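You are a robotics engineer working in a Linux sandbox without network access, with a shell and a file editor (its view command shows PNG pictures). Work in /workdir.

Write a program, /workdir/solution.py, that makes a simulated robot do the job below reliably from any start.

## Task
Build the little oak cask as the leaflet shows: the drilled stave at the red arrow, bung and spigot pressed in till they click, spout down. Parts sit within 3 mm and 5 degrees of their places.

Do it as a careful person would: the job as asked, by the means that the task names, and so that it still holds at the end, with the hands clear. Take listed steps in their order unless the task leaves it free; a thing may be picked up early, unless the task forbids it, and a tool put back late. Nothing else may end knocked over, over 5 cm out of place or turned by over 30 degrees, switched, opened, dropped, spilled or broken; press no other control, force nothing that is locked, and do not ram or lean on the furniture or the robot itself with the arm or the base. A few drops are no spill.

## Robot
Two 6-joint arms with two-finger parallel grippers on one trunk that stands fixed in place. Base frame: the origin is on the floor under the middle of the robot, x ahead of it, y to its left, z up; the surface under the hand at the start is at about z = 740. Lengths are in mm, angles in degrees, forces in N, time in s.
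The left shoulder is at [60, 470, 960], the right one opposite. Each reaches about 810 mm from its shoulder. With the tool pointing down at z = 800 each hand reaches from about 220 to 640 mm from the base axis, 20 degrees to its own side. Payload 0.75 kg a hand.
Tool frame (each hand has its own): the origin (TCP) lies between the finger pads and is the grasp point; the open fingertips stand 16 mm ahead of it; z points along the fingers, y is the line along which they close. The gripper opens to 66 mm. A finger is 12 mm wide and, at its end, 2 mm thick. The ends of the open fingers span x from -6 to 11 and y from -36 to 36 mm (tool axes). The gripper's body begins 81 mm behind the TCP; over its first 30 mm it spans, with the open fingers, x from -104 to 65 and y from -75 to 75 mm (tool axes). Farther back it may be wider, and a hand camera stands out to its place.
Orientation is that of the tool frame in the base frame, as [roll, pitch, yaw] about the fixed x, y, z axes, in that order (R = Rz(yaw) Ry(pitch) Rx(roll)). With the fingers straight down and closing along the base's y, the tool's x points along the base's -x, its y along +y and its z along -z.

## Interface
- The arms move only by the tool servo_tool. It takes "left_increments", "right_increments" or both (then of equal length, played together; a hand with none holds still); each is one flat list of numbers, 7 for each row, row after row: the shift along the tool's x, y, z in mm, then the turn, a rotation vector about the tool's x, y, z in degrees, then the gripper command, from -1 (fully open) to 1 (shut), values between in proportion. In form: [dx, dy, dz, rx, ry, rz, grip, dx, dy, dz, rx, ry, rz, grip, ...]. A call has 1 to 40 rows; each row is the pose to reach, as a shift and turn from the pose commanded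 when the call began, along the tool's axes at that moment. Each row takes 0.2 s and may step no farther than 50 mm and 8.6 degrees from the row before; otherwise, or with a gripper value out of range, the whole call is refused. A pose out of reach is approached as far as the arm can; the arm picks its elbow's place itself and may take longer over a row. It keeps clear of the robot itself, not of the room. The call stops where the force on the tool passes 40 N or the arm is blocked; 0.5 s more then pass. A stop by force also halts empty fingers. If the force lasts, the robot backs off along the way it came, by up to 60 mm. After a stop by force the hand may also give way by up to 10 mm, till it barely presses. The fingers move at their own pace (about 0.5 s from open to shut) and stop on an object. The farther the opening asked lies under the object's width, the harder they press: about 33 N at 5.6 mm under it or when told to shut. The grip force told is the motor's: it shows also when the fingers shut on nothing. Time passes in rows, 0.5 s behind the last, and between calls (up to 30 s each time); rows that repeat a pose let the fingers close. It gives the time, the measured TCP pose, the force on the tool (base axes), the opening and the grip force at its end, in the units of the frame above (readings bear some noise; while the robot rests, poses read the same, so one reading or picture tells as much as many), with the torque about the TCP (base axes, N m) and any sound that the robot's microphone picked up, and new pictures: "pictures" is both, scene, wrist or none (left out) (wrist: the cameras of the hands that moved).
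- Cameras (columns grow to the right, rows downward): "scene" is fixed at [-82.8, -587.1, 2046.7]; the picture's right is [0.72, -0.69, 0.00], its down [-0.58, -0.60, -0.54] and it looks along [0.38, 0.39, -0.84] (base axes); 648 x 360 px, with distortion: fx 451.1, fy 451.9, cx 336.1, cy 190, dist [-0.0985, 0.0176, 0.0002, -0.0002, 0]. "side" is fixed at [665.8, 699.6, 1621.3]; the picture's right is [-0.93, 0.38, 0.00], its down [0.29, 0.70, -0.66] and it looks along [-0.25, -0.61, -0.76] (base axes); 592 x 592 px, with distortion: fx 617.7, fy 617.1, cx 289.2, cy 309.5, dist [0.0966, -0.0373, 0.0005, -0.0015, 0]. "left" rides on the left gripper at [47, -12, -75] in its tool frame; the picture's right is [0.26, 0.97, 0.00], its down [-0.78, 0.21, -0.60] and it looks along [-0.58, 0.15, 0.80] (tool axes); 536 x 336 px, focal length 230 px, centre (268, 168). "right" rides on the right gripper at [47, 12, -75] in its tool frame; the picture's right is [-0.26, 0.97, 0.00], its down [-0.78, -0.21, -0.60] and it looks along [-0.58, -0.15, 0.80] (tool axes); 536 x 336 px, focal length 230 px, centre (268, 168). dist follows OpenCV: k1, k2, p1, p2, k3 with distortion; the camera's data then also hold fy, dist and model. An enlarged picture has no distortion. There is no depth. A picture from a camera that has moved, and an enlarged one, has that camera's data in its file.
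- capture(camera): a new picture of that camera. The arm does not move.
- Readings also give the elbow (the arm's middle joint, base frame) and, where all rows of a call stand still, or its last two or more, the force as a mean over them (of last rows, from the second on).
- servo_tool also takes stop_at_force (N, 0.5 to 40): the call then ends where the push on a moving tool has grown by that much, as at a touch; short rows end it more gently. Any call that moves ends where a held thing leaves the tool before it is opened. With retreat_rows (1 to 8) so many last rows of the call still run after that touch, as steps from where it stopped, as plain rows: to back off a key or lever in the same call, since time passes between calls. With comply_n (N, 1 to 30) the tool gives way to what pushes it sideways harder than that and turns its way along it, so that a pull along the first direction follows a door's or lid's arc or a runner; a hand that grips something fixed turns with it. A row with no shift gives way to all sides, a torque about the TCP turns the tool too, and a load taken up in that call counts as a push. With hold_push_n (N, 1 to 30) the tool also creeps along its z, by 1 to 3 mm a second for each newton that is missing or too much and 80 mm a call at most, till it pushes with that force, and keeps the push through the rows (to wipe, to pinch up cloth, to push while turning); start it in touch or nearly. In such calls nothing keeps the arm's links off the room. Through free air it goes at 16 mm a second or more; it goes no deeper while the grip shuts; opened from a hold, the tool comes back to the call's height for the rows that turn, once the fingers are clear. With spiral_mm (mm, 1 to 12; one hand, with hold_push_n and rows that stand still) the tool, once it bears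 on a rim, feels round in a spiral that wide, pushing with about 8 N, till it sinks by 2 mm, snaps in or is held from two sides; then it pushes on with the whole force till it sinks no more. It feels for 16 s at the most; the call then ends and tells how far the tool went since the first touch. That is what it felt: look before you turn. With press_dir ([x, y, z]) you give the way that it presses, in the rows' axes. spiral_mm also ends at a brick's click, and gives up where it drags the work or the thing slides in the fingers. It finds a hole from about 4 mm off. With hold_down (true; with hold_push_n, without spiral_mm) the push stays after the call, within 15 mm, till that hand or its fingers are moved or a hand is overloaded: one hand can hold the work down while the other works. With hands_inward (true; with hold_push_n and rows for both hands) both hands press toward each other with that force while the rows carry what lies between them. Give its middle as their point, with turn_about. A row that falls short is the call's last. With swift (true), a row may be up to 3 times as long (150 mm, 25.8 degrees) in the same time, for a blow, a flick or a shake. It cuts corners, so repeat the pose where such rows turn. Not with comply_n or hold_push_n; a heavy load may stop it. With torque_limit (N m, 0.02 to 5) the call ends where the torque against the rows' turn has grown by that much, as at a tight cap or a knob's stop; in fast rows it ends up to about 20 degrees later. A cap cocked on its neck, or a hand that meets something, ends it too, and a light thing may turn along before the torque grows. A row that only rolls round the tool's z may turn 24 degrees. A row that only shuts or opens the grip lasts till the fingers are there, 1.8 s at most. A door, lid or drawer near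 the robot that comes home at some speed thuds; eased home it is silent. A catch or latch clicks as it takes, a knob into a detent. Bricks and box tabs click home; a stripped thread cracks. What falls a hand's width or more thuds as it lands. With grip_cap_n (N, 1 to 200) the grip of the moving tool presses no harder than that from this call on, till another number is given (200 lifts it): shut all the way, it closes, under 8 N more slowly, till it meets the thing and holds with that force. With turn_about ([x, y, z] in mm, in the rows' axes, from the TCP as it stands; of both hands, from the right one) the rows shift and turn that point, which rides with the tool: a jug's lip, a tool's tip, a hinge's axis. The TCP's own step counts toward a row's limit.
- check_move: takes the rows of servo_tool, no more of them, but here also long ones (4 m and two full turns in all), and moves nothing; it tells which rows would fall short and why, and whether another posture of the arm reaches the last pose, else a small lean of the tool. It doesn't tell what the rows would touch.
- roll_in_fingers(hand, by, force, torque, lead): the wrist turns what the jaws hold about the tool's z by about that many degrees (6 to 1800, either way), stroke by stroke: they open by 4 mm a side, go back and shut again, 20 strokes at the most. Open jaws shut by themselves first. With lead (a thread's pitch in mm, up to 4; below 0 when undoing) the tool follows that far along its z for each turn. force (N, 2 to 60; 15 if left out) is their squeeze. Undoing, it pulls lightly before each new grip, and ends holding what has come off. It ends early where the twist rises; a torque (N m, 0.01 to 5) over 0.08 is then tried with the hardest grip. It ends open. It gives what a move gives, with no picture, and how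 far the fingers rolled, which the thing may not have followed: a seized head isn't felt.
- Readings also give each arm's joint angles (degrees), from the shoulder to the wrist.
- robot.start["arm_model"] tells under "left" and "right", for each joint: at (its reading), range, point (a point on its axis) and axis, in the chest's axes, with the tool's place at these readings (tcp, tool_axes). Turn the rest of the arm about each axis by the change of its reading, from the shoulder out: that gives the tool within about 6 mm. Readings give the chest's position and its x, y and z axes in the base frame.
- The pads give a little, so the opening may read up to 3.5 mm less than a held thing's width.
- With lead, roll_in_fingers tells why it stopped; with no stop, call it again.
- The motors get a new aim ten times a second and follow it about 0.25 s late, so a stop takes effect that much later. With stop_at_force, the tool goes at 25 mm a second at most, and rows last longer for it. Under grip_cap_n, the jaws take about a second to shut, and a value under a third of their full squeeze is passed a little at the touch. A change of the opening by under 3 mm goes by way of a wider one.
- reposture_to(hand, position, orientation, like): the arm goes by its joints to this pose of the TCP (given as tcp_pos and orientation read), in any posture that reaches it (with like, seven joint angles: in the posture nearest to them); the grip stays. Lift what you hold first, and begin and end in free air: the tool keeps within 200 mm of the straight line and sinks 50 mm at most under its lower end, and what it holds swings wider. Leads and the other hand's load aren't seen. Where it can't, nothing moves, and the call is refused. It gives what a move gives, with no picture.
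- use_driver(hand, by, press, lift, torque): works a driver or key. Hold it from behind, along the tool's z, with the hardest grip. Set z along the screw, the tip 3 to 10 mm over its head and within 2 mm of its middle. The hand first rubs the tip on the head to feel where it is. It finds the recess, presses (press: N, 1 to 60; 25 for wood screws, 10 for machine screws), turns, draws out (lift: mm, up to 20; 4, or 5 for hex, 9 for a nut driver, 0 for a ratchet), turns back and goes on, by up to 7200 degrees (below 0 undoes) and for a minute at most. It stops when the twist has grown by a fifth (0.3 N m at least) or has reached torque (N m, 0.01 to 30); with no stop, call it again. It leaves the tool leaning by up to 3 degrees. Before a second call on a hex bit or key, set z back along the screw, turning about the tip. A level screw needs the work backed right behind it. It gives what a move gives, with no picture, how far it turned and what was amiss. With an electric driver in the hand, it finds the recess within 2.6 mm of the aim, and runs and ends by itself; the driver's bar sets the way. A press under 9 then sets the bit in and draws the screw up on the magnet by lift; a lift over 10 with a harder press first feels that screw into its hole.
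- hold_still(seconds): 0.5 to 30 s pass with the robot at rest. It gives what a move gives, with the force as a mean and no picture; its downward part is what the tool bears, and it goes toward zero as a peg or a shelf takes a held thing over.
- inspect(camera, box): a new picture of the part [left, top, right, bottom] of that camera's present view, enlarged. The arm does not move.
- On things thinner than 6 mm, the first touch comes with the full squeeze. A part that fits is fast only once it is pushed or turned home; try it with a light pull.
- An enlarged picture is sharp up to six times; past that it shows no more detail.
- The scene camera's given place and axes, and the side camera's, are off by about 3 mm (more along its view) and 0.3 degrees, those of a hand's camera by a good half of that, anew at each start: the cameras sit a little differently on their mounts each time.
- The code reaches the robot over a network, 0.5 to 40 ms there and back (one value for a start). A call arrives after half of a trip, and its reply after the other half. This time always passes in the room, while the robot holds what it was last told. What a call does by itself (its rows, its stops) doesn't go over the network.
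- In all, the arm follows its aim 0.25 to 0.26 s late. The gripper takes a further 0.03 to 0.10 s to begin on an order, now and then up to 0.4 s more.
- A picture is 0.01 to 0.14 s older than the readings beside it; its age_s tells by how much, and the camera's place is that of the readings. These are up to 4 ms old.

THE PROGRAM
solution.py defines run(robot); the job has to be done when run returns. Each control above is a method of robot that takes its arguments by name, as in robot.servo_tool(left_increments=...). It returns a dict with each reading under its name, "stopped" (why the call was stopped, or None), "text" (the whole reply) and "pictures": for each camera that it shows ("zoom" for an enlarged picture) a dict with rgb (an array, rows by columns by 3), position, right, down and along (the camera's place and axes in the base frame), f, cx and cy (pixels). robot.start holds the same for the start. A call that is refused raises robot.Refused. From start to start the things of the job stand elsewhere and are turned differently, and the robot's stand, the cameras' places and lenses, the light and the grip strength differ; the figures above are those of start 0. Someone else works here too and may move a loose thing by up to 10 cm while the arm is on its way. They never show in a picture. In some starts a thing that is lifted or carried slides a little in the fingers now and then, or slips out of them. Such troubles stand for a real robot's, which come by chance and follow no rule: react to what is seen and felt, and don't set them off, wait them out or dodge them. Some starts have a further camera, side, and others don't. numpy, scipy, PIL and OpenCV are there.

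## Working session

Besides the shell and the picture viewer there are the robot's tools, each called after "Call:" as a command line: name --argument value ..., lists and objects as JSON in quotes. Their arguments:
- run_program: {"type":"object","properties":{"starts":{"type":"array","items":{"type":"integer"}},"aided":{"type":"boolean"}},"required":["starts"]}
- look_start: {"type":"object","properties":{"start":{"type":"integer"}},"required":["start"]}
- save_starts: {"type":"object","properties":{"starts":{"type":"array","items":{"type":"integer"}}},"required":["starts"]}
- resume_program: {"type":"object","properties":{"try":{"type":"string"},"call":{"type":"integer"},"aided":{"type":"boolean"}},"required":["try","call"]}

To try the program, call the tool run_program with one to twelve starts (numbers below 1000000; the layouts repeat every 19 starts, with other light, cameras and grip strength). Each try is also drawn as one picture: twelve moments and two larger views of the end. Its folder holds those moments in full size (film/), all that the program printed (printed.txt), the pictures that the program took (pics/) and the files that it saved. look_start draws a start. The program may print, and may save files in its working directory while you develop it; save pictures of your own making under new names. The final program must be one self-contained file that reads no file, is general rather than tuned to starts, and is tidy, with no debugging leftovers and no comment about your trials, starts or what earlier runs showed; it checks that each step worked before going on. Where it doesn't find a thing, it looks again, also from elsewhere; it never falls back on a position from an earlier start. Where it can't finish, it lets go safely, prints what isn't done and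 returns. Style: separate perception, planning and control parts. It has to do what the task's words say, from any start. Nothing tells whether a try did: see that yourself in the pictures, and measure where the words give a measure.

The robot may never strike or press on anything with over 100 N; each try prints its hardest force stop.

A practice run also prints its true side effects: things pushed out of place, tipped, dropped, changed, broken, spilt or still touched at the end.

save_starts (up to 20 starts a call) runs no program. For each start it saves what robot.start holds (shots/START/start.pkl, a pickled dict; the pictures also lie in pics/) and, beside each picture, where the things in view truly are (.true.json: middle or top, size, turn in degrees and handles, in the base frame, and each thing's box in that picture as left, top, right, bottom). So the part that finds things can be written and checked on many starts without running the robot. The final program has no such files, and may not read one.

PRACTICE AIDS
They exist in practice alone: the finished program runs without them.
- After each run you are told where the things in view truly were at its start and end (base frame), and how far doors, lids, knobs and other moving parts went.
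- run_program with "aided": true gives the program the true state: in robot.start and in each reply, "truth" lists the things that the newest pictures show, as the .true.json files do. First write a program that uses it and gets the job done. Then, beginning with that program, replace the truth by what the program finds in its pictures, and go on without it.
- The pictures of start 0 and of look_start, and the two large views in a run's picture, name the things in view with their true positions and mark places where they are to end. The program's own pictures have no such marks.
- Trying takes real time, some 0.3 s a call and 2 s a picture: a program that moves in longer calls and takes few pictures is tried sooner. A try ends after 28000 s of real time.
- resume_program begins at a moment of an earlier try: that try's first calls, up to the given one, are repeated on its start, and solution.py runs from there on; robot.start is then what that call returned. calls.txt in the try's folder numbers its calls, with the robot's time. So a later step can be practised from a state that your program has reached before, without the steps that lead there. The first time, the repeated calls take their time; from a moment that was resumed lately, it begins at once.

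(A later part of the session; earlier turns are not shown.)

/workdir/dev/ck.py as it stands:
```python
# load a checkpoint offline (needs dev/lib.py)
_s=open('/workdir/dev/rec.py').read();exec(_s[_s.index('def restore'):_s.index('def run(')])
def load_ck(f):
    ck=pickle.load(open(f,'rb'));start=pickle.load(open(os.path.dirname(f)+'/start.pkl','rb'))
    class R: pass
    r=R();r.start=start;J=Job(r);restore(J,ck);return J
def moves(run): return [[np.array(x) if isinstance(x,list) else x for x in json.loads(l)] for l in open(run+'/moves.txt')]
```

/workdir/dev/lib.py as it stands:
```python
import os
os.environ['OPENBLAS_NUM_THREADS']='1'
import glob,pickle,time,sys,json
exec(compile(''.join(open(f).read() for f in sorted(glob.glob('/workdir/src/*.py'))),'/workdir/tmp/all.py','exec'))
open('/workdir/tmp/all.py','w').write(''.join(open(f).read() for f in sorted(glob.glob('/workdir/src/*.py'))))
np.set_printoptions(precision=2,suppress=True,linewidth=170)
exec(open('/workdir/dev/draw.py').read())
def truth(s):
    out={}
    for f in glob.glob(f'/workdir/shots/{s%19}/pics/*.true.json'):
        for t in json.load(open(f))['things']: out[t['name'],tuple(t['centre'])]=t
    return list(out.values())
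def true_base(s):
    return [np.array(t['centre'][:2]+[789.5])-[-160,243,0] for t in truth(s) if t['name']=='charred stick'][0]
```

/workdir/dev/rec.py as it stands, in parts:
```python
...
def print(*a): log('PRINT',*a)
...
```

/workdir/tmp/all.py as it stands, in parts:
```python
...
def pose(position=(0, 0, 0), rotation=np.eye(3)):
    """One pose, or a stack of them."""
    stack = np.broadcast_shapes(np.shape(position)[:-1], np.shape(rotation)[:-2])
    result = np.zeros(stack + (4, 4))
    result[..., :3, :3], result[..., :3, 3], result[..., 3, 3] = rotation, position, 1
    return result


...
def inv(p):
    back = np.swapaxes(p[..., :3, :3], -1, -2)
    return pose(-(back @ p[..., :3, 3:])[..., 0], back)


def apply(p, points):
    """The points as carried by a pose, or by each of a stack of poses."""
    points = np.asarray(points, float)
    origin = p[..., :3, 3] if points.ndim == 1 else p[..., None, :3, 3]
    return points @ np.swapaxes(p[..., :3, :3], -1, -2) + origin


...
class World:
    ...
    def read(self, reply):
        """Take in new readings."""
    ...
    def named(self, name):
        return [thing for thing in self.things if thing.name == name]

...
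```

View /workdir/tmp/m.png

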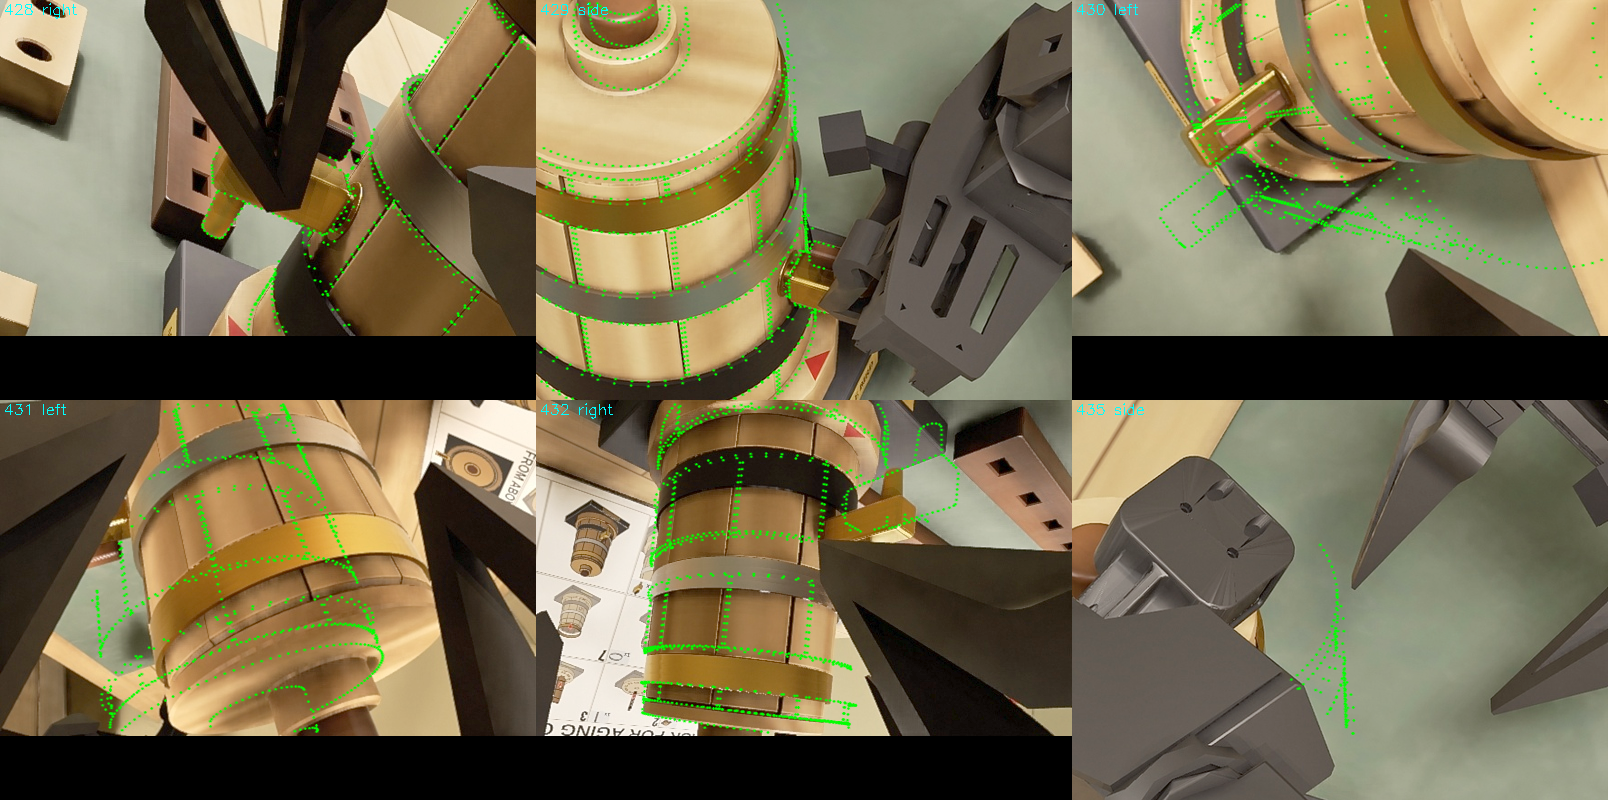

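```bash
cd /workdir; ls runs/023_start24/film runs/023_start24/pics | head -40; cat runs/023_start24/printed.txt | head; cat src/h_control.py
```

```text
runs/023_start24/film:
00_0s.png
01_65s.png
02_110s.png
03_213s.png
04_344s.png
05_560s.png
06_781s.png
07_1083s.png
08_1338s.png
09_1649s.png
10_1930s.png
11_2326s.png

runs/023_start24/pics:
000_left.json
000_left.png
000_right.json
000_right.png
000_scene.json
000_scene.png
000_side.json
000_side.png
001_left.json
001_left.png
004_right.json
004_right.png
008_zoom.json
008_zoom.png
009_zoom.json
009_zoom.png
012_left.json
012_left.png
014_left.json
014_left.png
019_right.json
019_right.png
021_right.json
021_right.png
025_right.json
seated 15 cpu 506


# ======================================================================================
# Control: moving the soft arms, working the grippers and taking pictures.
# ======================================================================================

FRICTION_LAG = np.array([0.26, 0.75, 0.42, 0.2, 0.17, 0.27])
JOINT_STIFFNESS = np.array([0.85, 2.6, 2.2, 1.1, 0.64, 0.15])  # N m per degree
LEAST_STEP = np.array([0.5, 0.7, 0.7, 0.55, 0.55, 0.6])
SHUT = 0.0


class Lag:
    """A Kalman filter, for each joint, of how far its aim has to lead it: for its load and for its friction."""

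    def __init__(self):
        self.state = np.c_[np.zeros(6), FRICTION_LAG]
        self.spread = np.array([np.diag([0.3, 0.25 * size]) ** 2 for size in FRICTION_LAG])

    def lead(self, ways):
        return self.state[:, 0] + ways * self.state[:, 1]

    def learn(self, lead, steps):
        """Take in the lead that is left after these steps; only joints that ran at the end tell anything."""
        travel = min(np.abs(steps.sum(0)[:5]).max(), 40)
        self.spread[:, 0, 0] += 0.05 ** 2 + (travel * np.array([0.001, 0.012, 0.008, 0.012, 0.008, 0.003])) ** 2
        slopes = np.c_[np.ones(6), np.sign(steps[-1])]
        along = (self.spread @ slopes[..., None])[..., 0]
        gain = along / (dot(slopes, along) + 0.17 ** 2)[:, None] * (np.abs(steps[-1]) > 0.4)[:, None]
        self.state += gain * np.clip(lead - dot(slopes, self.state), -1, 1)[:, None]
        self.spread -= gain[:, :, None] * along[:, None, :]


class Setback(Exception):
    """A step didn't work; the work can go on from a new look at things."""


class Lost(Setback):
    def __init__(self, thing, what="isn't where it was"):
        super().__init__(f"the {thing.name} {what}")
        self.thing = thing


class Driver:
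    """Plays joint paths as servo rows, leading each joint by the lag that friction gives it."""

    def __init__(self, robot, world):
        self.robot, self.world, self.reply = robot, world, robot.start
        self.aim = dict(world.joints)
        self.lag = {hand: Lag() for hand in HANDS}
        self.opening = {hand: FULL_OPENING for hand in HANDS}
        self.aim_is_known = {hand: False for hand in HANDS}
        self.clicks = 0

    def _listen(self, reply):
        sounds = reply["text"].partition("heard:")[2].partition("\n")[0]
        self.clicks += sounds.count("snap") + sounds.count("click") - sounds.count("pop")
        return reply

    def _take(self, reply):
        self.reply = self._listen(reply)
        self.world.read(reply)

    def _lose_aim(self, hand):
        self.aim[hand], self.aim_is_known[hand] = self.world.joints[hand], False

    def _check_hold(self):
        for thing in self.world.things:
            if thing.holder and self.opening[thing.holder] == SHUT and (
                    f"({thing.holder} hand): the held thing left" in (self.reply["stopped"] or "")
                    or (self.world.opening[thing.holder] < 3 and thing.name not in HOOPS)):
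                self.world.put(thing, thing.pose, doubt(5, 5))
                raise Lost(thing, "has slipped out")

    def regain_aim(self, hand):
        """In free air, set the commanded pose to the present one, so that it is known again."""
        if not self.aim_is_known[hand]:
            joints = self.world.joints[hand]
            try:
                self._take(self.robot.reposture_to(hand=hand, position=list(self.reply[hand + "_tcp_pos"]),
                                                   orientation=list(self.reply[hand + "_orientation"])))
                self.aim[hand], self.aim_is_known[hand] = joints, True
            except self.robot.Refused:
                pass

    def _play(self, hand, aims, most_lag=np.inf):
        """Send commanded postures as rows. Returns whether all of them ran, with no joint left far behind."""
        for part in np.array_split(aims, (len(aims) + 39) // 40):
            rows = inv(forward(hand, self.aim[hand])[0]) @ forward(hand, part)[0]
            grip = np.full(len(rows), 1 - 2 * self.opening[hand] / FULL_OPENING)
            increments = np.c_[rows[:, :3, 3], rotvec(rows), grip].ravel().tolist()
            self._take(self.robot.servo_tool(**{hand + "_increments": increments}))
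            self.aim[hand] = part[-1]
            stopped = (self.reply["stopped"] or "commanded pose is now" in self.reply["text"]
                       or np.abs(part[-1] - self.world.joints[hand]).max() > most_lag)
            if stopped:
                self._lose_aim(hand)
            self._check_hold()
            if stopped:
                return False
        return True

    def _in_rows(self, hand, path, leads, pace):
        """The aims, row by row, for a path: before each leg the aim takes its lead, then it goes pace mm a row."""
        joints = self.world.joints[hand]
        stops = np.c_[np.repeat([joints, *path], 2, 0)[:-1], np.repeat([self.aim[hand] - joints, *leads], 2, 0)[1:]]
        fine = np.vstack([stops[:1], *[np.linspace(a, b, 30)[1:] for a, b in zip(stops, stops[1:])]])
        tools = forward(hand, fine[:, :6])[0]
        mm, degrees = gap(tools[:-1], tools[1:])
        effort = np.max([mm / pace, degrees / min(7.2, pace / 3),
                         (np.abs(np.diff(fine, axis=0)) / np.repeat([11, 0.9], 6)).max(1)], 0)
        done = np.r_[0, np.cumsum(effort + 1e-9)]
        marks = np.linspace(0, done[-1], int(done[-1]) + 2)[1:]
        if pace > 6:
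            marks = np.r_[marks[:-1], done[-1] - marks[0] * np.array([0.45, 0.15, 0])]
        rows = np.column_stack([np.interp(marks, done, column) for column in fine.T])
        return rows[:, :6] + rows[:, 6:]

    def follow(self, hand, path, pace=38.0, opening=None, in_touch=False):
        """Lead the readings through these postures. Returns whether the move ran to its end."""
        if opening is not None:
            self.opening[hand] = opening
        path, lag = np.atleast_2d(path), self.lag[hand]
        steps = np.diff(np.vstack([self.world.joints[hand], path]), axis=0)
        ways = np.clip(steps / np.minimum(0.15, 0.1 * np.abs(steps).max(1, keepdims=True) + 1e-6), -1, 1)
        finished = self._play(hand, self._in_rows(hand, path, lag.lead(ways), pace), np.inf if in_touch else 6)
        if finished and not in_touch:
            lag.learn(self.aim[hand] - self.world.joints[hand], steps)
        return finished

    def grip(self, hand, opening):
        self.opening[hand] = min(opening, FULL_OPENING)
        self._play(hand, np.array([self.aim[hand]] * 3))
        return self.world.opening[hand]

    def force(self, hand):
        return norm(np.array(self.reply[hand + "_force"]))

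    def _shift_aim(self, hand, aim, step):
        return self._play(hand, np.linspace(self.aim[hand], aim, int(np.abs(aim - self.aim[hand]).max() / step) + 3)[1:])

    def ease(self, hand):
        """Take the strain off an arm that has pressed on something."""
        self._shift_aim(hand, self.world.joints[hand] + self.lag[hand].lead(0), 1.2)

    def slopes(self, hand, point):
        """How a point that rides with the tool moves with each joint, in m per radian."""
        tools = self.world.reach(hand, self.world.joints[hand] + 0.01 * np.eye(6))[0]
        return np.degrees(apply(tools @ inv(self.world.tool(hand)), point) - point) / 10

    def give(self, hand, point, force):
        """How many degrees each joint gives under a force at a point that rides with the tool."""
        return self.slopes(hand, point) @ force / JOINT_STIFFNESS

    def lean(self, hand, tool, point, force):
        """Aim beyond a pose by just as much as makes a point of the hand push with this force when it is there."""
        aim = self.world.posture(hand, tool) + self.give(hand, point, force)
        ways = np.clip((aim - self.world.joints[hand]) / 0.15, -1, 1)
        return self._shift_aim(hand, aim + self.lag[hand].lead(ways), 0.55)

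    def outlook(self, camera):
        """A stand-in view that tells where things would appear in the camera's picture."""
        return self.world.view(camera, self.robot.start["pictures"][camera])

    def picture(self, camera, around=None):
        """A new view; with points to look around, an enlarged one of their surroundings."""
        if around is None:
            return self.world.view(camera, self._listen(self.robot.capture(camera=camera))["pictures"][camera])
        whole = self.outlook(camera)
        pixels = whole.project(around)
        low, high = pixels.min(0), pixels.max(0)
        half = whole.size / 2 * np.clip(((high - low + 8) / whole.size).max(), 1 / 6, 1)
        middle = np.clip((low + high) / 2, half, whole.size - half)
        frame_box = np.r_[middle - half, middle + half].astype(int).tolist()
        return self.world.view(camera, self._listen(self.robot.inspect(camera=camera, box=frame_box))["pictures"]["zoom"])


class Mover(Driver):
    """Moves that keep clear of what the world knows."""

    def __init__(self, robot, planner):
        super().__init__(robot, planner.world)
        self.planner = planner

    def go(self, hand, joints, opening=None):
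        """Travel to a posture; if need be, first get out of a tight spot and have the other arm make way."""
        widest = None if opening is None else max(opening, self.world.opening[hand])
        route = self.planner.route(hand, joints, widest)
        for make_way in (self._get_clear, self._send_other_home):
            if route is None and make_way(hand):
                route = self.planner.route(hand, joints, widest)
        if route is None:
            raise Setback(f"no way for the {hand} arm")
        self.travel(hand, route, opening)

    def _get_clear(self, hand):
        way = self.planner.way_out(hand)
        return way is not None and self.back_off(hand, way)

    def _send_other_home(self, hand):
        other = OTHER[hand]
        route = None if self.world.held_by(other) else self.planner.route(other, REST[other])
        if route is not None:
            self.travel(other, route)
        return route is not None

    def travel(self, hand, route, opening=None):
        if not self.follow(hand, route, opening=opening):
            raise Setback(f"the {hand} arm was stopped on its way")
        if not self.aim_is_known[hand]:
            self.regain_aim(hand)
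            self.follow(hand, route[-1])

    def go_to(self, hand, tool, opening=None):
        joints = self.world.posture(hand, tool)
        if room_to_move(joints) < -3:
            raise Setback(f"a pose is out of the {hand} arm's reach")
        self.go(hand, joints, opening)

    def park(self, hand):
        if np.abs(self.world.joints[hand] - REST[hand]).max() > 2:
            self.go(hand, REST[hand])

    def make_room(self, hand, *tools):
        """Park the other arm if it would be near this one at any of these poses."""
        joints = self.world.posture(hand, np.array(tools))
        if self.planner.arm_clearance(hand, joints, self.planner.other_arm(hand), FULL_OPENING).min() < FAR:
            self.park(OTHER[hand])

    def slide(self, hand, *tools, pace=12.0, **options):
        """Lead the tool straight through these poses."""
        path = self.planner.line(hand, tools)
        if path is None:
            raise Setback(f"the {hand} arm can't follow a line")
        if not self.follow(hand, path, pace, **options):
            raise Setback(f"the {hand} hand was stopped")

    def back_off(self, hand, way):
        """Draw the hand away along a vector, as far as the arm can follow it."""
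        for share in (1, 0.6, 0.3):
            path = self.planner.line(hand, [pose(share * way) @ self.world.tool(hand)])
            if path is not None:
                return self.follow(hand, path, 10, in_touch=True)
        return False

    def land(self, hand, start, tool):
        """Come to a pose from about a start, with every joint running: one that is to move just a little sticks."""
        world = self.world
        first, goal = world.posture(hand, np.array([start, tool]))
        ways = np.where(np.abs(goal - first) > 0.15, np.sign(goal - first), list(itertools.product((1, -1), repeat=6)))
        firsts = goal - ways * np.maximum(np.abs(goal - first), LEAST_STEP)
        points = np.vstack([FINGERTIPS, *[apply(inv(world.tool(hand)) @ thing.pose, thing.shape.corners)
                                          for thing in world.held_by(hand)]])
        stray = norm(apply(world.reach(hand, firsts)[0], points) - apply(start, points)).max(1)
        if not self.follow(hand, [firsts[stray.argmin()], goal], 4.5):
            raise Setback(f"the {hand} hand was stopped")
```

View /workdir/runs/023_start24/film.png

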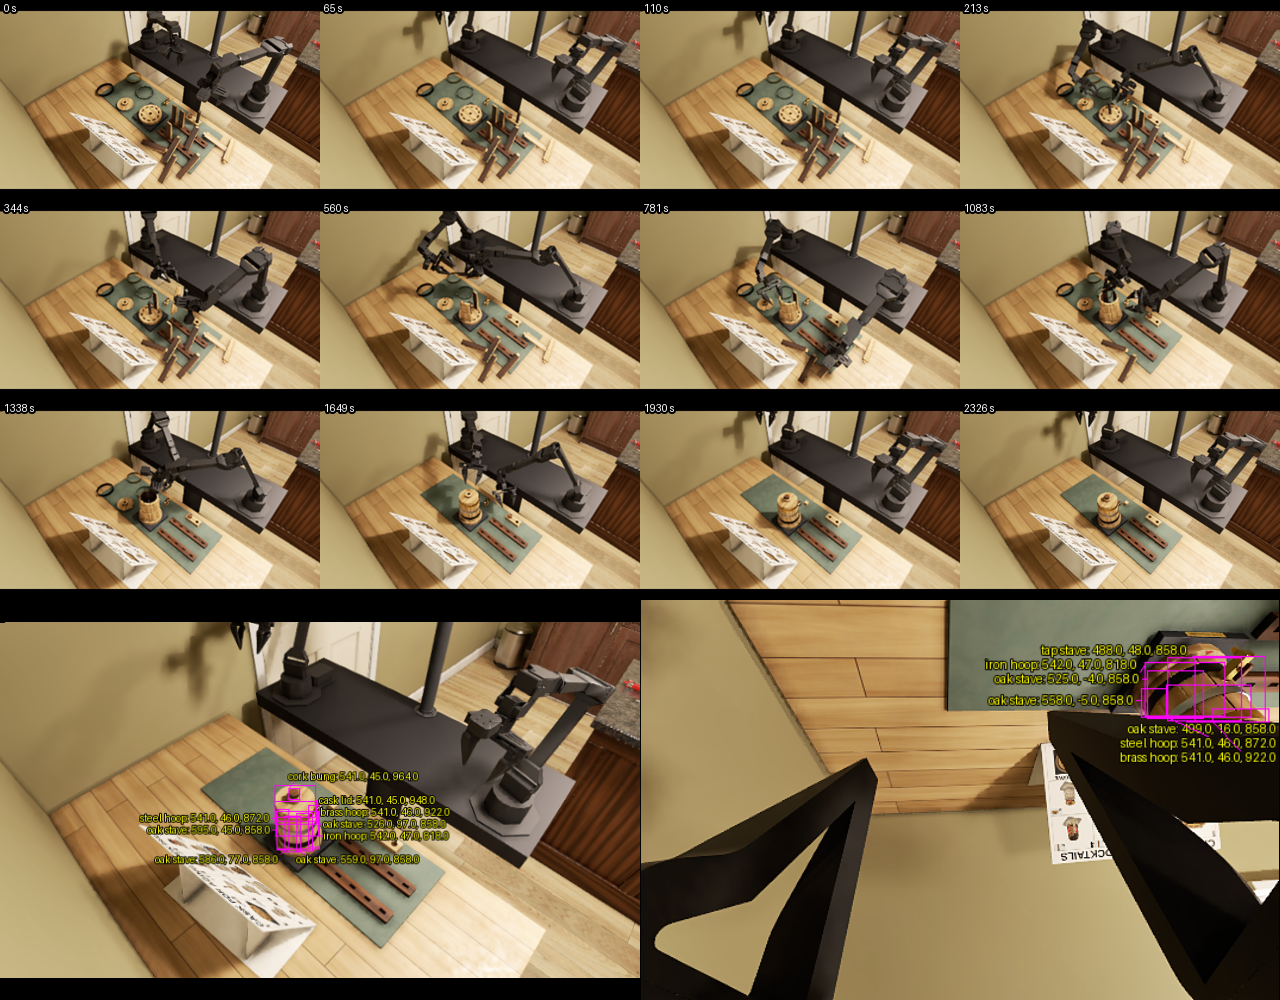

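```bash
cd /workdir; grep -l "heard: .*pop" runs/*/log.txt; for f in $(grep -l "heard: .*pop" runs/*/log.txt); do echo "== $f"; grep -B9 -A5 "heard: .*pop" $f | grep -v " v[0-9]" | cut -c1-150 | head -40; done; echo; for f in runs/02[0-2]*/log.txt; do grep -H -A3 "heard: snap" $f | grep -E "lean|grip" | cut -c1-150; done
```

```text
runs/022_start20/log.txt
runs/022_start21/log.txt
runs/022_start22/log.txt
== runs/022_start20/log.txt
 980 2070.5   489   miss [16.67  0.96  0.27] tip [-16.67  -0.05   0.96] rot [ 0.06 -0.25] sd 0.29
 982 2074.0   489  lean left [3. 0. 0.] F [-6.7, 5.4, -0.6] off [3.9  2.81 1.77] ok
 982 2074.0   489  pre [3.04 3.53 0.46] tip [-3.04  3.06  1.76] rot [-0.05 -0.13] sd 2.36
 984 2074.0   490  miss [3.09 3.65 0.63] tip [-3.09  2.94  2.17] rot [ 0.35 -0.34] sd 0.35
 984 2074.0   490  press_home
 985 2076.8   490   TEXT heard: snap
 985 2076.8   490   lean left [7. 0. 0.] F [-11.7, 4.7, 0.5] off [3.07 2.65 2.39] ok
 986 2078.2   490  TEXT heard: pop
 987 2079.5   490  grip left 28.5 -> 29.2 F [1.0, -3.9, -1.2]
 988 2081.9   490  == CK spigot S(180) seated 16
 988 2081.9   490  review .
== runs/022_start21/log.txt
 867 1760.7   475  lean left [3. 0. 0.] F [-6.0, 4.5, -0.4] off [6.02 1.79 1.49] ok
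 867 1760.7   475  pre [0.92 2.57 0.41] tip [-0.92  1.89  1.74] rot [-0.04 -0.39] sd 2.25
 870 1760.7   476  miss [0.89 2.43 0.64] tip [-0.89  1.92  1.48] rot [-0.03 -0.58] sd 0.38
 870 1760.7   476  press_home
 871 1763.8   476   TEXT heard: snap
 871 1763.8   476   lean left [7. 0. 0.] F [-13.6, 7.5, 0.9] off [5.09 2.1  2.03] ok
 873 1766.5   476  TEXT heard: pop
 873 1766.5   476  grip left 28.5 -> 28.1 F [1.2, -3.0, 0.1]
 874 1768.9   476  == CK spigot S(180) seated 16
 874 1768.9   476  review .
== runs/022_start22/log.txt
1048 2140.0   562   miss [17.04  0.97  0.9 ] tip [-17.04  -0.3    0.92] rot [-0.81  0.3 ] sd 0.31
1050 2144.4   562  lean right [ 3.  0. -0.] F [-3.5, -0.6, -1.1] off [ 4.81 -1.42  1.15] ok
1050 2144.4   562  pre [2.34 2.03 0.74] tip [-2.34 -1.64  1.2 ] rot [ 0.6  -0.12] sd 2.09
1052 2144.4   563  miss [2.8  2.32 0.99] tip [-2.8  -1.44  1.81] rot [ 0.75 -0.42] sd 0.34
1052 2144.4   563  press_home
1053 2147.0   563   TEXT heard: snap
1053 2147.0   563   lean right [ 7.  0. -0.] F [-13.4, -6.9, 0.7] off [ 4.5  -2.46  2.63] ok
1054 2148.4   563  TEXT heard: pop
1055 2149.8   563  grip right 28.6 -> 28.1 F [0.6, 1.4, 0.0]
1056 2152.1   563  == CK spigot S(180) seated 16
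1056 2152.1   563  review .

runs/021_start0/log.txt-  94  213.7    50   lean right [-0. -0. -8.] F [3.6, 1.6, 15.9] off [-0.31 -1.    0.92] ok
runs/022_start19/log.txt- 804 1613.5   410   lean left [-0. -0. -7.] F [0.8, -1.3, 13.8] off [-0.9   0.49  0.6 ] ok
runs/022_start19/log.txt- 806 1616.2   410  grip left 39.9 -> 40.3 F [-1.1, 0.9, 0.0]
runs/022_start19/log.txt- 834 1666.8   424   lean left [7. 0. 0.] F [-14.2, 8.7, 0.8] off [3.66 1.03 1.35] ok
runs/022_start19/log.txt- 836 1669.7   424  grip left 28.5 -> 28.9 F [-2.6, 5.4, -0.5]
runs/022_start20/log.txt- 951 2013.8   479   lean left [-0.  0. -7.] F [7.4, -6.2, 15.4] off [-0.4   1.9   0.27] ok
runs/022_start20/log.txt- 953 2016.5   479  grip left 39.7 -> 40.4 F [3.6, -3.4, 1.2]
runs/022_start20/log.txt- 985 2076.8   490   lean left [7. 0. 0.] F [-11.7, 4.7, 0.5] off [3.07 2.65 2.39] ok
runs/022_start20/log.txt- 987 2079.5   490  grip left 28.5 -> 29.2 F [1.0, -3.9, -1.2]
runs/022_start21/log.txt- 838 1693.4   457   lean left [ 0.  0. -7.] F [6.3, -4.3, 15.5] off [-0.25  0.73  0.09] ok
runs/022_start21/log.txt- 840 1696.1   457  grip left 40.0 -> 39.6 F [7.7, -4.6, 3.7]
runs/022_start21/log.txt- 871 1763.8   476   lean left [7. 0. 0.] F [-13.6, 7.5, 0.9] off [5.09 2.1  2.03] ok
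runs/022_start21/log.txt- 873 1766.5   476  grip left 28.5 -> 28.1 F [1.2, -3.0, 0.1]
runs/022_start22/log.txt-1020 2075.2   544   lean right [ 0.  -0.1 -7. ] F [7.9, 2.4, 18.2] off [ 0.17 -0.21  1.35] ok
runs/022_start22/log.txt-1022 2078.0   544  grip right 40.1 -> 40.4 F [-1.7, -0.8, 0.0]
runs/022_start22/log.txt-1053 2147.0   563   lean right [ 7.  0. -0.] F [-13.4, -6.9, 0.7] off [ 4.5  -2.46  2.63] ok
runs/022_start22/log.txt-1055 2149.8   563  grip right 28.6 -> 28.1 F [0.6, 1.4, 0.0]
```

```bash
cd /workdir; grep -vE " v[0-9]+ (left|right|scene|side)| pre |hover" runs/023_start31/log.txt | awk '$1>=60 && $1<=420' | cut -c1-190 | head -150
```

```text
  64  161.2    35   add spigot@[-147.   -0.  -10.]
  64  161.2    35  == CK stick S(0) seated 0
  64  161.2    36  check_on stick@[-160.  244.   24.]
  66  166.6    37  take stick@[-161.  245.   25.] G(left,w17,o35,c0.0,f13,p[-1. -2. 62.],y[ 0.87 -0.5   0.  ],z[ 0.35  0.61 -0.71])
  72  175.9    38   grip left 0.0 -> 16.5 F [-0.9, -1.5, 3.7]
  73  177.9    38   find_in_hand stick@[-162.  243.   53.]
  77  182.6    39  == CK stick S(0) seated 0
  77  182.6    39  insertion stick@[-160.  243.   54.] S(0) P(c0.3,s0,o30) G(left,w18,o66,c0.0,f-1,p[-2. -2. 61.],y[ 0.85 -0.52 -0.01],z[ 0.37  0.62 -0.69])
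  85  202.8    41  PRINT Setback: the stick has slid in the fingers.
  85  202.8    41  == CK stick S(0) seated 0
  85  202.8    41  insertion stick@[-0.  3. 76.] S(0) P(c0.3,s0,o30) G(left,w18,o66,c0.0,f-1,p[-2. -1. 62.],y[ 0.78 -0.63  0.01],z[ 0.45  0.55 -0.71])
  97  219.3    42   miss [23.52  0.97  0.67] tip [ 0.59 -0.76 23.52] rot [-0.43 -0.55] sd 0.4
  99  223.1    42  lean left [ 0.  0. -3.] F [2.8, -4.3, 2.0] off [-1.35  0.76 -4.84] ok
 102  223.1    43  miss [3.99 1.2  1.05] tip [-0.43  1.12  3.99] rot [ 0.15 -1.09] sd 0.48
 102  223.1    43  ease_home
 103  225.6    43   lean left [ 0. -0. -5.] F [-5.1, 5.2, 9.7] off [-0.08  0.42  0.65] ok
 105  225.6    44   miss [0.59 0.2  0.41] tip [0.09 0.17 0.59] rot [ 0.37 -0.21] sd 0.43
 107  228.5    44  grip left 29.9 -> 30.0 F [2.5, -2.7, 0.1]
 108  231.1    44  == CK stick S(0) seated 0
 108  231.1    44  examine S(0)
 112  231.1    45   miss fit stick 4 views 117/0.58/355 [-0.19  0.84  0.09] home
 112  231.1    45  == CK tap stave S(180) seated 1
 112  231.1    45  find_tap_stave
 166  338.9    64  take_stock . . 6
 182  370.7    76  PRINT Setback: no tap stave is to be seen.
 182  370.7    76  == CK tap stave S(180) seated 1
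 182  370.7    76  find_tap_stave
 237  488.9    96  take_stock . . 6
 252  524.8   105  PRINT Setback: no tap stave is to be seen.
 252  524.8   105  == CK tap stave S(180) seated 1
 252  524.8   105  find_tap_stave
 306  630.2   123  take_stock . . 6
 321  657.2   126   forget stave@[179. 184. -36.]
 321  657.2   145   add stave@[178. 185. -33.]
 321  657.2   145  PRINT Setback: no tap stave is to be seen.
 321  657.2   145  == CK tap stave S(180) seated 1
 321  657.2   145  find_tap_stave
 375  789.8   165  take_stock . . 6
 391  825.0   168   forget spigot@[-148.   -0.  -10.]
 391  825.0   179  PRINT Setback: no tap stave is to be seen.
 391  825.0   179  == CK tap stave S(180) seated 1
 391  825.0   179  find_tap_stave
```

View /workdir/runs/023_start31/film.png

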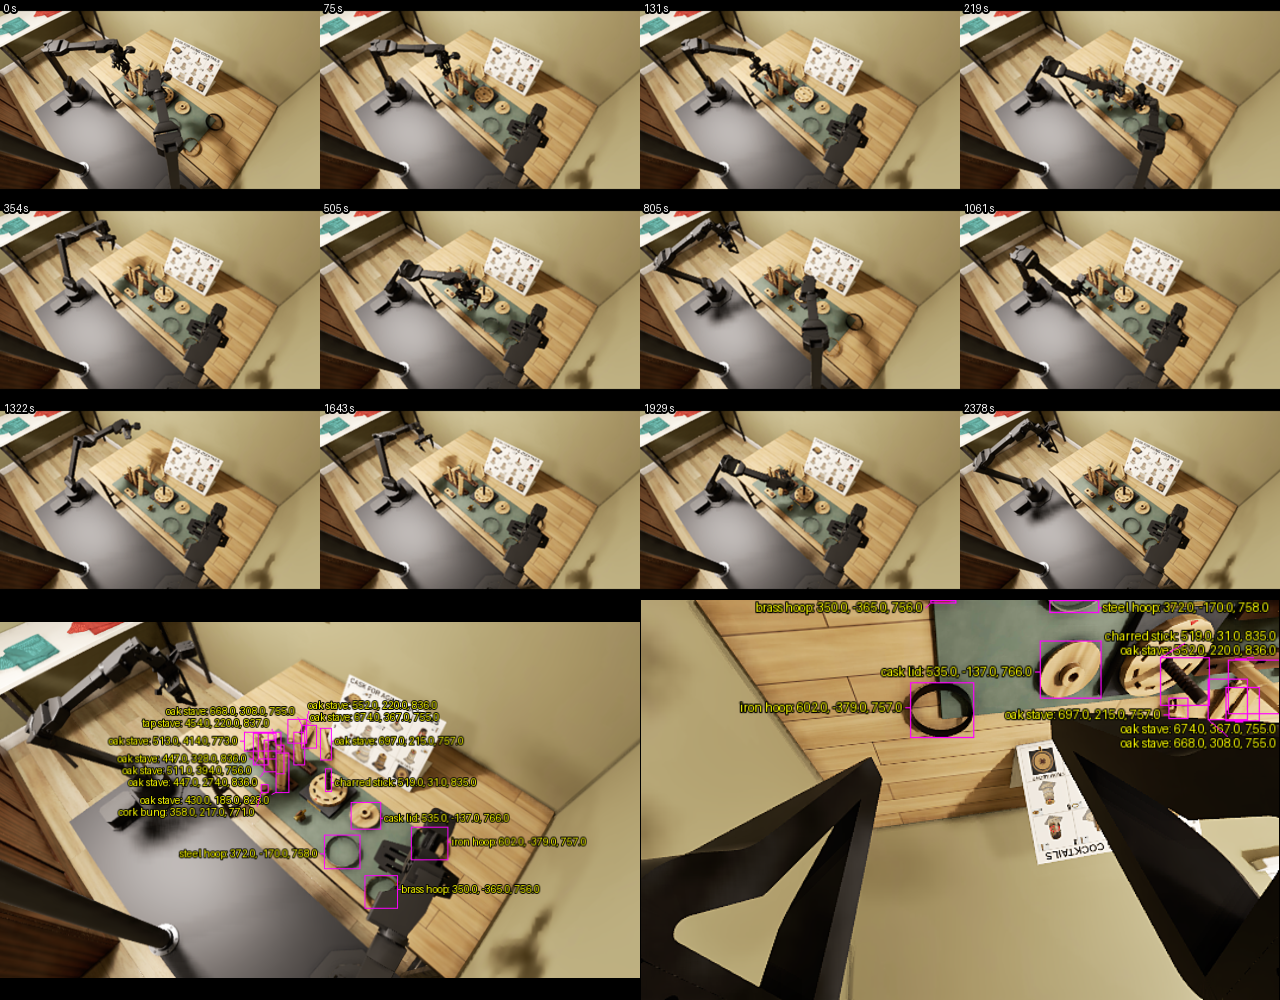

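```bash
cd /workdir; grep -E "add stave" runs/023_start31/log.txt | head -12; awk '$1>=112 && $1<=167' runs/023_start31/log.txt | cut -c1-150 | head -24; cat > tmp/a.py <<'E'
exec(open('dev/lib.py').read());exec(open('dev/ck.py').read())
for c in ('0112','0182'):
    J=load_ck(f'runs/023_start31/ck{c}.pkl')
    for t in J.world.named('stave'):print(apply(inv(J.world.kit.pose),t.centre).round(),t.pose[:3,2].round(2),t.pose[:3,0].round(2),round(t.drilled,1))
    print()
E
timeout 100 python -u tmp/a.py
```

```text
  48  110.3    31   add stave@[ -5. 384. -16.]
  48  110.3    31   add stave@[-88. 155.  39.]
  48  110.3    31   add stave@[156. 336. -35.]
  48  110.3    32   add stave@[ -7. 364. -33.]
  48  110.3    32   add stave@[179. 184. -34.]
  48  110.3    32   add stave@[150. 278. -34.]
  48  110.3    32   add stave@[ 35. 190.  46.]
  48  110.3    32   add stave@[-70. 298.  46.]
  48  110.3    32   add stave@[-70. 245.  47.]
 321  657.2   145   add stave@[178. 185. -33.]
 462  990.8   213   add stave@[179. 185. -34.]
 603 1305.3   281   add stave@[179. 185. -34.]
 112  231.1    44   v59 side f3382 | kit 169/0.72/169 d0.1,0.0
 112  231.1    45   miss fit stick 4 views 117/0.58/355 [-0.19  0.84  0.09] home
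 112  231.1    45  == CK tap stave S(180) seated 1
 112  231.1    45  find_tap_stave
 114  235.6    45   v60 left f230 | kit 241/0.62/241 d0.8,0.1 | stave 47/0.59/47 d0.5,0.3
 115  235.6    46   v61 left f729 | kit 83/0.77/83 d0.6,0.1 | stave 87/0.71/85 d0.7,0.5
 117  242.6    46   v62 left f230 | kit 111/0.63/111 d1.3,0.2 | stave 47/0.54/49 d0.5,0.2
 118  242.6    47   v63 left f415 | kit 69/0.61/69 d0.3,0.0 | stave 50/0.51/52 d0.5,0.3
 120  247.8    47   v64 left f230 | kit 102/0.63/102 d2.0,0.2 | stave 95/0.69/95 d0.5,0.3
 121  247.8    48   v65 left f607 | kit 58/0.62/58 d0.5,0.1 | stave 81/0.71/80 d0.6,0.5
 123  254.7    48   v66 left f230 | kit 131/0.58/131 d0.8,0.1 | stave 72/0.61/72 d0.5,0.6
 124  254.7    50   v67 left f540 | kit 45/0.47/45 d0.3,0.1 | stave 70/0.59/2 d0.4,0.2
 126  262.4    50   v68 left f230 | kit 157/0.60/157 d1.1,0.1 | stave 61/0.63/62 d0.4,0.5
 127  262.4    51   v69 left f526 | kit 74/0.65/74 d0.1,0.0 | stave 59/0.63/59 d0.2,1.1
 129  266.9    51   v70 left f230 | kit 196/0.63/196 d1.2,0.1 | stave 41/0.62/41 d0.3,0.3
 130  266.9    52   v71 left f652 | kit 73/0.68/73 d0.2,0.0 | stave 66/0.76/60 d0.3,0.2
 132  272.7    53   v72 left f230 | kit 242/0.70/242 d1.1,0.1 | stave 51/0.53/50 d1.5,2.5
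 133  272.7    53   v73 left f593 | kit 75/0.66/75 d0.2,0.0 | stave 87/0.66/1 d0.3,1.1
 135  279.8    53   v74 left f230 | kit 206/0.64/206 d2.0,0.2 | stave 52/0.63/52 d0.8,0.1
 136  279.8    54   v75 left f493 | kit 105/0.65/105 d0.3,0.1 | stave 58/0.69/59 d0.2,0.1
 138  289.1    55   v76 left f230 | kit 147/0.70/147 d1.2,0.1 | stave 68/0.73/68 d0.2,1.6
 139  289.1    55   v77 left f460 | kit 86/0.78/86 d0.8,0.1 | stave 92/0.74/92 d0.4,0.3
 141  296.0    55   v78 left f230 | kit 177/0.64/177 d1.2,0.1 | stave 65/0.61/67 d0.5,0.2
 142  296.0    57   v79 left f552 | kit 129/0.66/129 d0.3,0.1 | stave 110/0.72/110 d0.1,0.2
[ -5. 384. -16.] [ 0.9  -0.41  0.17] [-0.15  0.09  0.98] -13.8
[-88. 155.  39.] [0.34 0.11 0.93] [-0.87 -0.35  0.36] -6.0
[156. 336. -35.] [ 0.89  0.44 -0.07] [0.08 0.   1.  ] -13.7
[ -7. 364. -33.] [ 0.3   0.95 -0.06] [ 0.11 -0.1  -0.99] -5.2
[179. 184. -34.] [ 0.6   0.8  -0.01] [-0.65  0.49  0.58] -13.4
[150. 278. -34.] [ 0.93  0.37 -0.08] [ 0.09 -0.03  1.  ] -14.0
[ 35. 190.  46.] [-0. -0.  1.] [-1.    0.01 -0.  ] -3.7
[-70. 298.  46.] [ 0. -0.  1.] [-1.    0.03  0.  ] -6.6
[-70. 245.  47.] [ 0. -0.  1.] [-1.    0.02  0.  ] -5.1

[ -5. 384. -16.] [ 0.9  -0.41  0.17] [-0.14  0.1   0.98] -11.9
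[-88. 155.  39.] [0.34 0.11 0.93] [-0.86 -0.35  0.36] -12.4
[156. 336. -35.] [ 0.89  0.45 -0.07] [ 0.09 -0.01  1.  ] -13.9
[ -7. 364. -33.] [ 0.3   0.95 -0.06] [ 0.08 -0.09 -0.99] -6.6
[180. 184. -34.] [ 0.6   0.8  -0.01] [-0.67  0.52  0.54] -12.9
[150. 278. -34.] [ 0.92  0.37 -0.08] [ 0.09 -0.01  1.  ] -13.9
[ 34. 190.  46.] [ 0. -0.  1.] [-1.  0.  0.] -4.4
[-71. 299.  47.] [ 0.01 -0.    1.  ] [-1.   -0.    0.01] -10.8
[-71. 244.  47.] [-0.   -0.01  1.  ] [-1.   -0.02 -0.  ] -13.0
```

```bash
cd /workdir; cat dev/draw.py; awk '$1>=30 && $1<=48' runs/023_start31/log.txt | cut -c1-100; awk '$1>=166 && $1<=182' runs/023_start31/log.txt | cut -c1-100; python -c "
import json,glob
for f in glob.glob('shots/12/pics/*scene.true.json'):
    for t in json.load(open(f))['things']: print(t)
"
```

```text
def draw(v,bodies,sc=2,col=(0,255,0),im=None,others=(),occ=True):
    if im is None: im=cv2.resize(v.rgb[:,:,::-1],None,fx=sc,fy=sc,interpolation=cv2.INTER_CUBIC)
    if not occ: v=copy.copy(v);v.occluders=[]
    for b in bodies:
        o=Outline(v,b,[x for x in [*bodies,*others] if x is not b])
        for u in (v.project(apply(b.pose,o.points))+.5)*sc-.5:
            cv2.circle(im,(int(round(u[0]*16)),int(round(u[1]*16))),11,col,-1,cv2.LINE_AA,4)
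    return im
def wire(v,bodies,sc=2,col=(0,255,255),im=None):
    if im is None: im=cv2.resize(v.rgb[:,:,::-1],None,fx=sc,fy=sc,interpolation=cv2.INTER_CUBIC)
    for b in bodies:
        for s in b.shape.solids:
            P=apply(b.pose,s.corners);u=(v.project(P)+.5)*sc-.5;d=(P-v.eye)@v.pose[:3,2]
            for a,c,_,_ in s.edges:
                if min(d[a],d[c])>5 and np.abs(u[[a,c]]).max()<2e4:cv2.line(im,tuple(u[a].round().astype(int).tolist()),tuple(u[c].round().astype(int).tolist()),col,1,cv2.LINE_AA)
    return im
def sheet(ims,nc,name='/workdir/tmp/m.png',labels=None):
    h=max(i.shape[0] for i in ims);w=max(i.shape[1] for i in ims);M=np.zeros(((len(ims)+nc-1)//nc*h,nc*w,3),np.uint8)
    for k,i in enumerate(ims):
        i=np.ascontiguousarray(i);cv2.putText(i,str(labels[k] if labels else k),(3,14),0,0.5,(255,255,0),1);M[k//nc*h:k//nc*h+i.shape[0],k%nc*w:k%nc*w+i.shape[1]]=i
    cv2.imwrite(name,M)
def load_view(f):
    d=pickle.load(open(f,'rb'))
    v=View(dict(rgb=cv2.imdecode(d['rgb'],1),f=d['f'],cx=d['c'][0],cy=d['c'][1]),d['pose'],[Body(n,{'palm':PALM,'limb':LIMB,**FINGERS}[k],p) for n,k,p in d['occ']]);v.d=d;return v
def plot(series,size=(330,260)):
    im=np.full((size[1],size[0],3),255,np.uint8);P=np.vstack([np.c_[x,y] for x,y in series]);lo,hi=P.min(0),P.max(0)
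    for (x,y),col in zip(series,[(200,0,0),(0,0,220),(0,150,0),(0,0,0)]*5):
        u=((np.c_[x,y]-lo)/(hi-lo+1e-9)*[size[0]-30,-(size[1]-40)]+[15,size[1]-20]).astype(np.int32)
        cv2.polylines(im,[u],False,col,1,cv2.LINE_AA)
        for p in u:cv2.circle(im,tuple(p.tolist()),2,col,-1)
    cv2.putText(im,f'x {lo[0]:.2f}..{hi[0]:.2f} y {lo[1]:.2f}..{hi[1]:.2f}',(20,size[1]-4),0,0.42,(0,0,0),1);return im
  31   74.8    14   v15 left f230 | kit 162/0.50/162 d2.6,0.8
  33   81.5    15   v16 left f230 | kit 66/0.44/66 d2.1,0.1
  35   85.9    15   v17 left f230 | kit 174/0.57/174 d1.0,0.1
  37   88.3    15   v18 left f230 | kit 249/0.60/249 d1.1,0.1
  39   92.4    16   v19 left f230 | kit 140/0.59/140 d4.3,0.3
  41   96.1    16   v20 left f230 | kit 129/0.57/129 d1.4,0.1
  43  100.8    16   v21 left f230 | kit 314/0.66/314 d1.0,0.1
  45  104.3    16   v22 left f230 | kit 91/0.44/92 d1.2,0.1
  47  110.3    16   v23 scene f823 | kit 289/0.60/289 d0.7,0.1
  48  110.3    18   add stick@[-160.  243.   24.]
  48  110.3    31   add stave@[ -5. 384. -16.]
  48  110.3    31   add stave@[-88. 155.  39.]
  48  110.3    31   add stave@[156. 336. -35.]
  48  110.3    32   add stave@[ -7. 364. -33.]
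  48  110.3    32   add stave@[179. 184. -34.]
  48  110.3    32   add stave@[150. 278. -34.]
  48  110.3    32   add stave@[ 35. 190.  46.]
  48  110.3    32   add stave@[-70. 298.  46.]
  48  110.3    32   add stave@[-70. 245.  47.]
  48  110.3    32  take_stock . . 3
  48  110.3    32   v24 side f935 | kit 500/0.69/500 d0.6,0.1
 166  338.9    64  take_stock . . 6
 166  338.9    64   v95 left f443 | kit NO -0/0.26/-0 | stave 80/0.72/79 d0.3,0.2
 169  346.3    65   v96 left f230 | kit 307/0.71/307 d1.0,0.1
 171  353.9    65   v97 left f230 | kit 117/0.63/117 d1.7,0.1
 173  356.6    66   v98 left f230 | kit 51/0.62/51 d0.8,0.2
 175  361.1    66   v99 left f230 | kit 277/0.74/277 d0.9,0.1
 177  364.3    66   v100 left f230 | kit 268/0.65/268 d1.4,0.2
 179  368.1    66   v101 left f230 | kit 115/0.74/115 d1.5,0.2
 181  370.7    66   v102 scene f823 | kit 295/0.66/295 d0.1,0.0
 182  370.7    76  PRINT Setback: no tap stave is to be seen.
 182  370.7    76  v103 side f935 | kit 510/0.79/510 d0.2,0.0
 182  370.7    76  == CK tap stave S(180) seated 1
 182  370.7    76  find_tap_stave
{'name': 'tap stave', 'centre': [455.0, 220.0, 837.0], 'size': [38.0, 164.0, 17.0], 'yaw': -90.0, 'tilt': 84, 'foot_top_z': [754.0, 919.0], 'box': [223, 220, 255, 271]}
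{'name': 'oak stave', 'centre': [430.0, 185.0, 828.0], 'size': [38.0, 17.0, 164.0], 'yaw': -69.0, 'tilt': 21, 'foot_top_z': [748.0, 908.0], 'box': [238, 217, 279, 272]}
{'name': 'oak stave', 'centre': [511.0, 394.0, 756.0], 'size': [38.0, 17.0, 164.0], 'yaw': 163.0, 'tilt': 93, 'foot_top_z': [742.0, 771.0], 'box': [166, 279, 198, 305]}
{'name': 'oak stave', 'centre': [674.0, 366.0, 755.0], 'size': [38.0, 17.0, 164.0], 'yaw': -64.0, 'tilt': 94, 'foot_top_z': [740.0, 770.0], 'box': [135, 234, 174, 257]}
{'name': 'oak stave', 'centre': [668.0, 308.0, 755.0], 'size': [38.0, 17.0, 164.0], 'yaw': -68.0, 'tilt': 94, 'foot_top_z': [740.0, 770.0], 'box': [144, 223, 194, 245]}
{'name': 'oak stave', 'centre': [552.0, 220.0, 836.0], 'size': [38.0, 17.0, 164.0], 'yaw': -90.0, 'tilt': 0, 'foot_top_z': [754.0, 918.0], 'box': [198, 194, 225, 241]}
{'name': 'oak stave', 'centre': [697.0, 215.0, 757.0], 'size': [38.0, 17.0, 164.0], 'yaw': -37.0, 'tilt': 90, 'foot_top_z': [736.0, 777.0], 'box': [166, 191, 222, 208]}
{'name': 'oak stave', 'centre': [513.0, 413.0, 773.0], 'size': [38.0, 17.0, 164.0], 'yaw': -115.0, 'tilt': 80, 'foot_top_z': [750.0, 796.0], 'box': [146, 262, 171, 313]}
{'name': 'oak stave', 'centre': [447.0, 328.0, 836.0], 'size': [38.0, 17.0, 164.0], 'yaw': -90.0, 'tilt': 0, 'foot_top_z': [754.0, 918.0], 'box': [183, 257, 218, 302]}
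{'name': 'oak stave', 'centre': [447.0, 274.0, 836.0], 'size': [38.0, 17.0, 164.0], 'yaw': -90.0, 'tilt': 0, 'foot_top_z': [754.0, 918.0], 'box': [206, 240, 236, 286]}
{'name': 'iron hoop', 'centre': [602.0, -379.0, 757.0], 'size': [126.0, 126.0, 20.0], 'yaw': -24.0, 'tilt': 6, 'foot_top_z': [737.0, 776.0]}
{'name': 'steel hoop', 'centre': [372.0, -170.0, 758.0], 'size': [121.0, 121.0, 16.0], 'yaw': 78.0, 'tilt': 0, 'foot_top_z': [750.0, 766.0], 'box': [364, 169, 411, 211]}
{'name': 'brass hoop', 'centre': [350.0, -365.0, 756.0], 'size': [116.0, 116.0, 16.0], 'yaw': -144.0, 'tilt': 8, 'foot_top_z': [738.0, 773.0], 'box': [420, 136, 462, 173]}
{'name': 'charred stick', 'centre': [358.0, 273.0, 813.0], 'size': [17.0, 17.0, 120.0], 'yaw': -90.0, 'tilt': 0, 'foot_top_z': [753.0, 873.0], 'box': [241, 283, 257, 310]}
{'name': 'cask lid', 'centre': [535.0, -137.0, 766.0], 'size': [110.0, 110.0, 32.0], 'yaw': 175.0, 'tilt': 0, 'foot_top_z': [750.0, 782.0], 'box': [313, 144, 346, 176]}
{'name': 'cork bung', 'centre': [358.0, 217.0, 771.0], 'size': [27.0, 27.0, 29.0], 'yaw': -90.0, 'tilt': 0, 'foot_top_z': [757.0, 786.0], 'box': [266, 281, 280, 295]}
```

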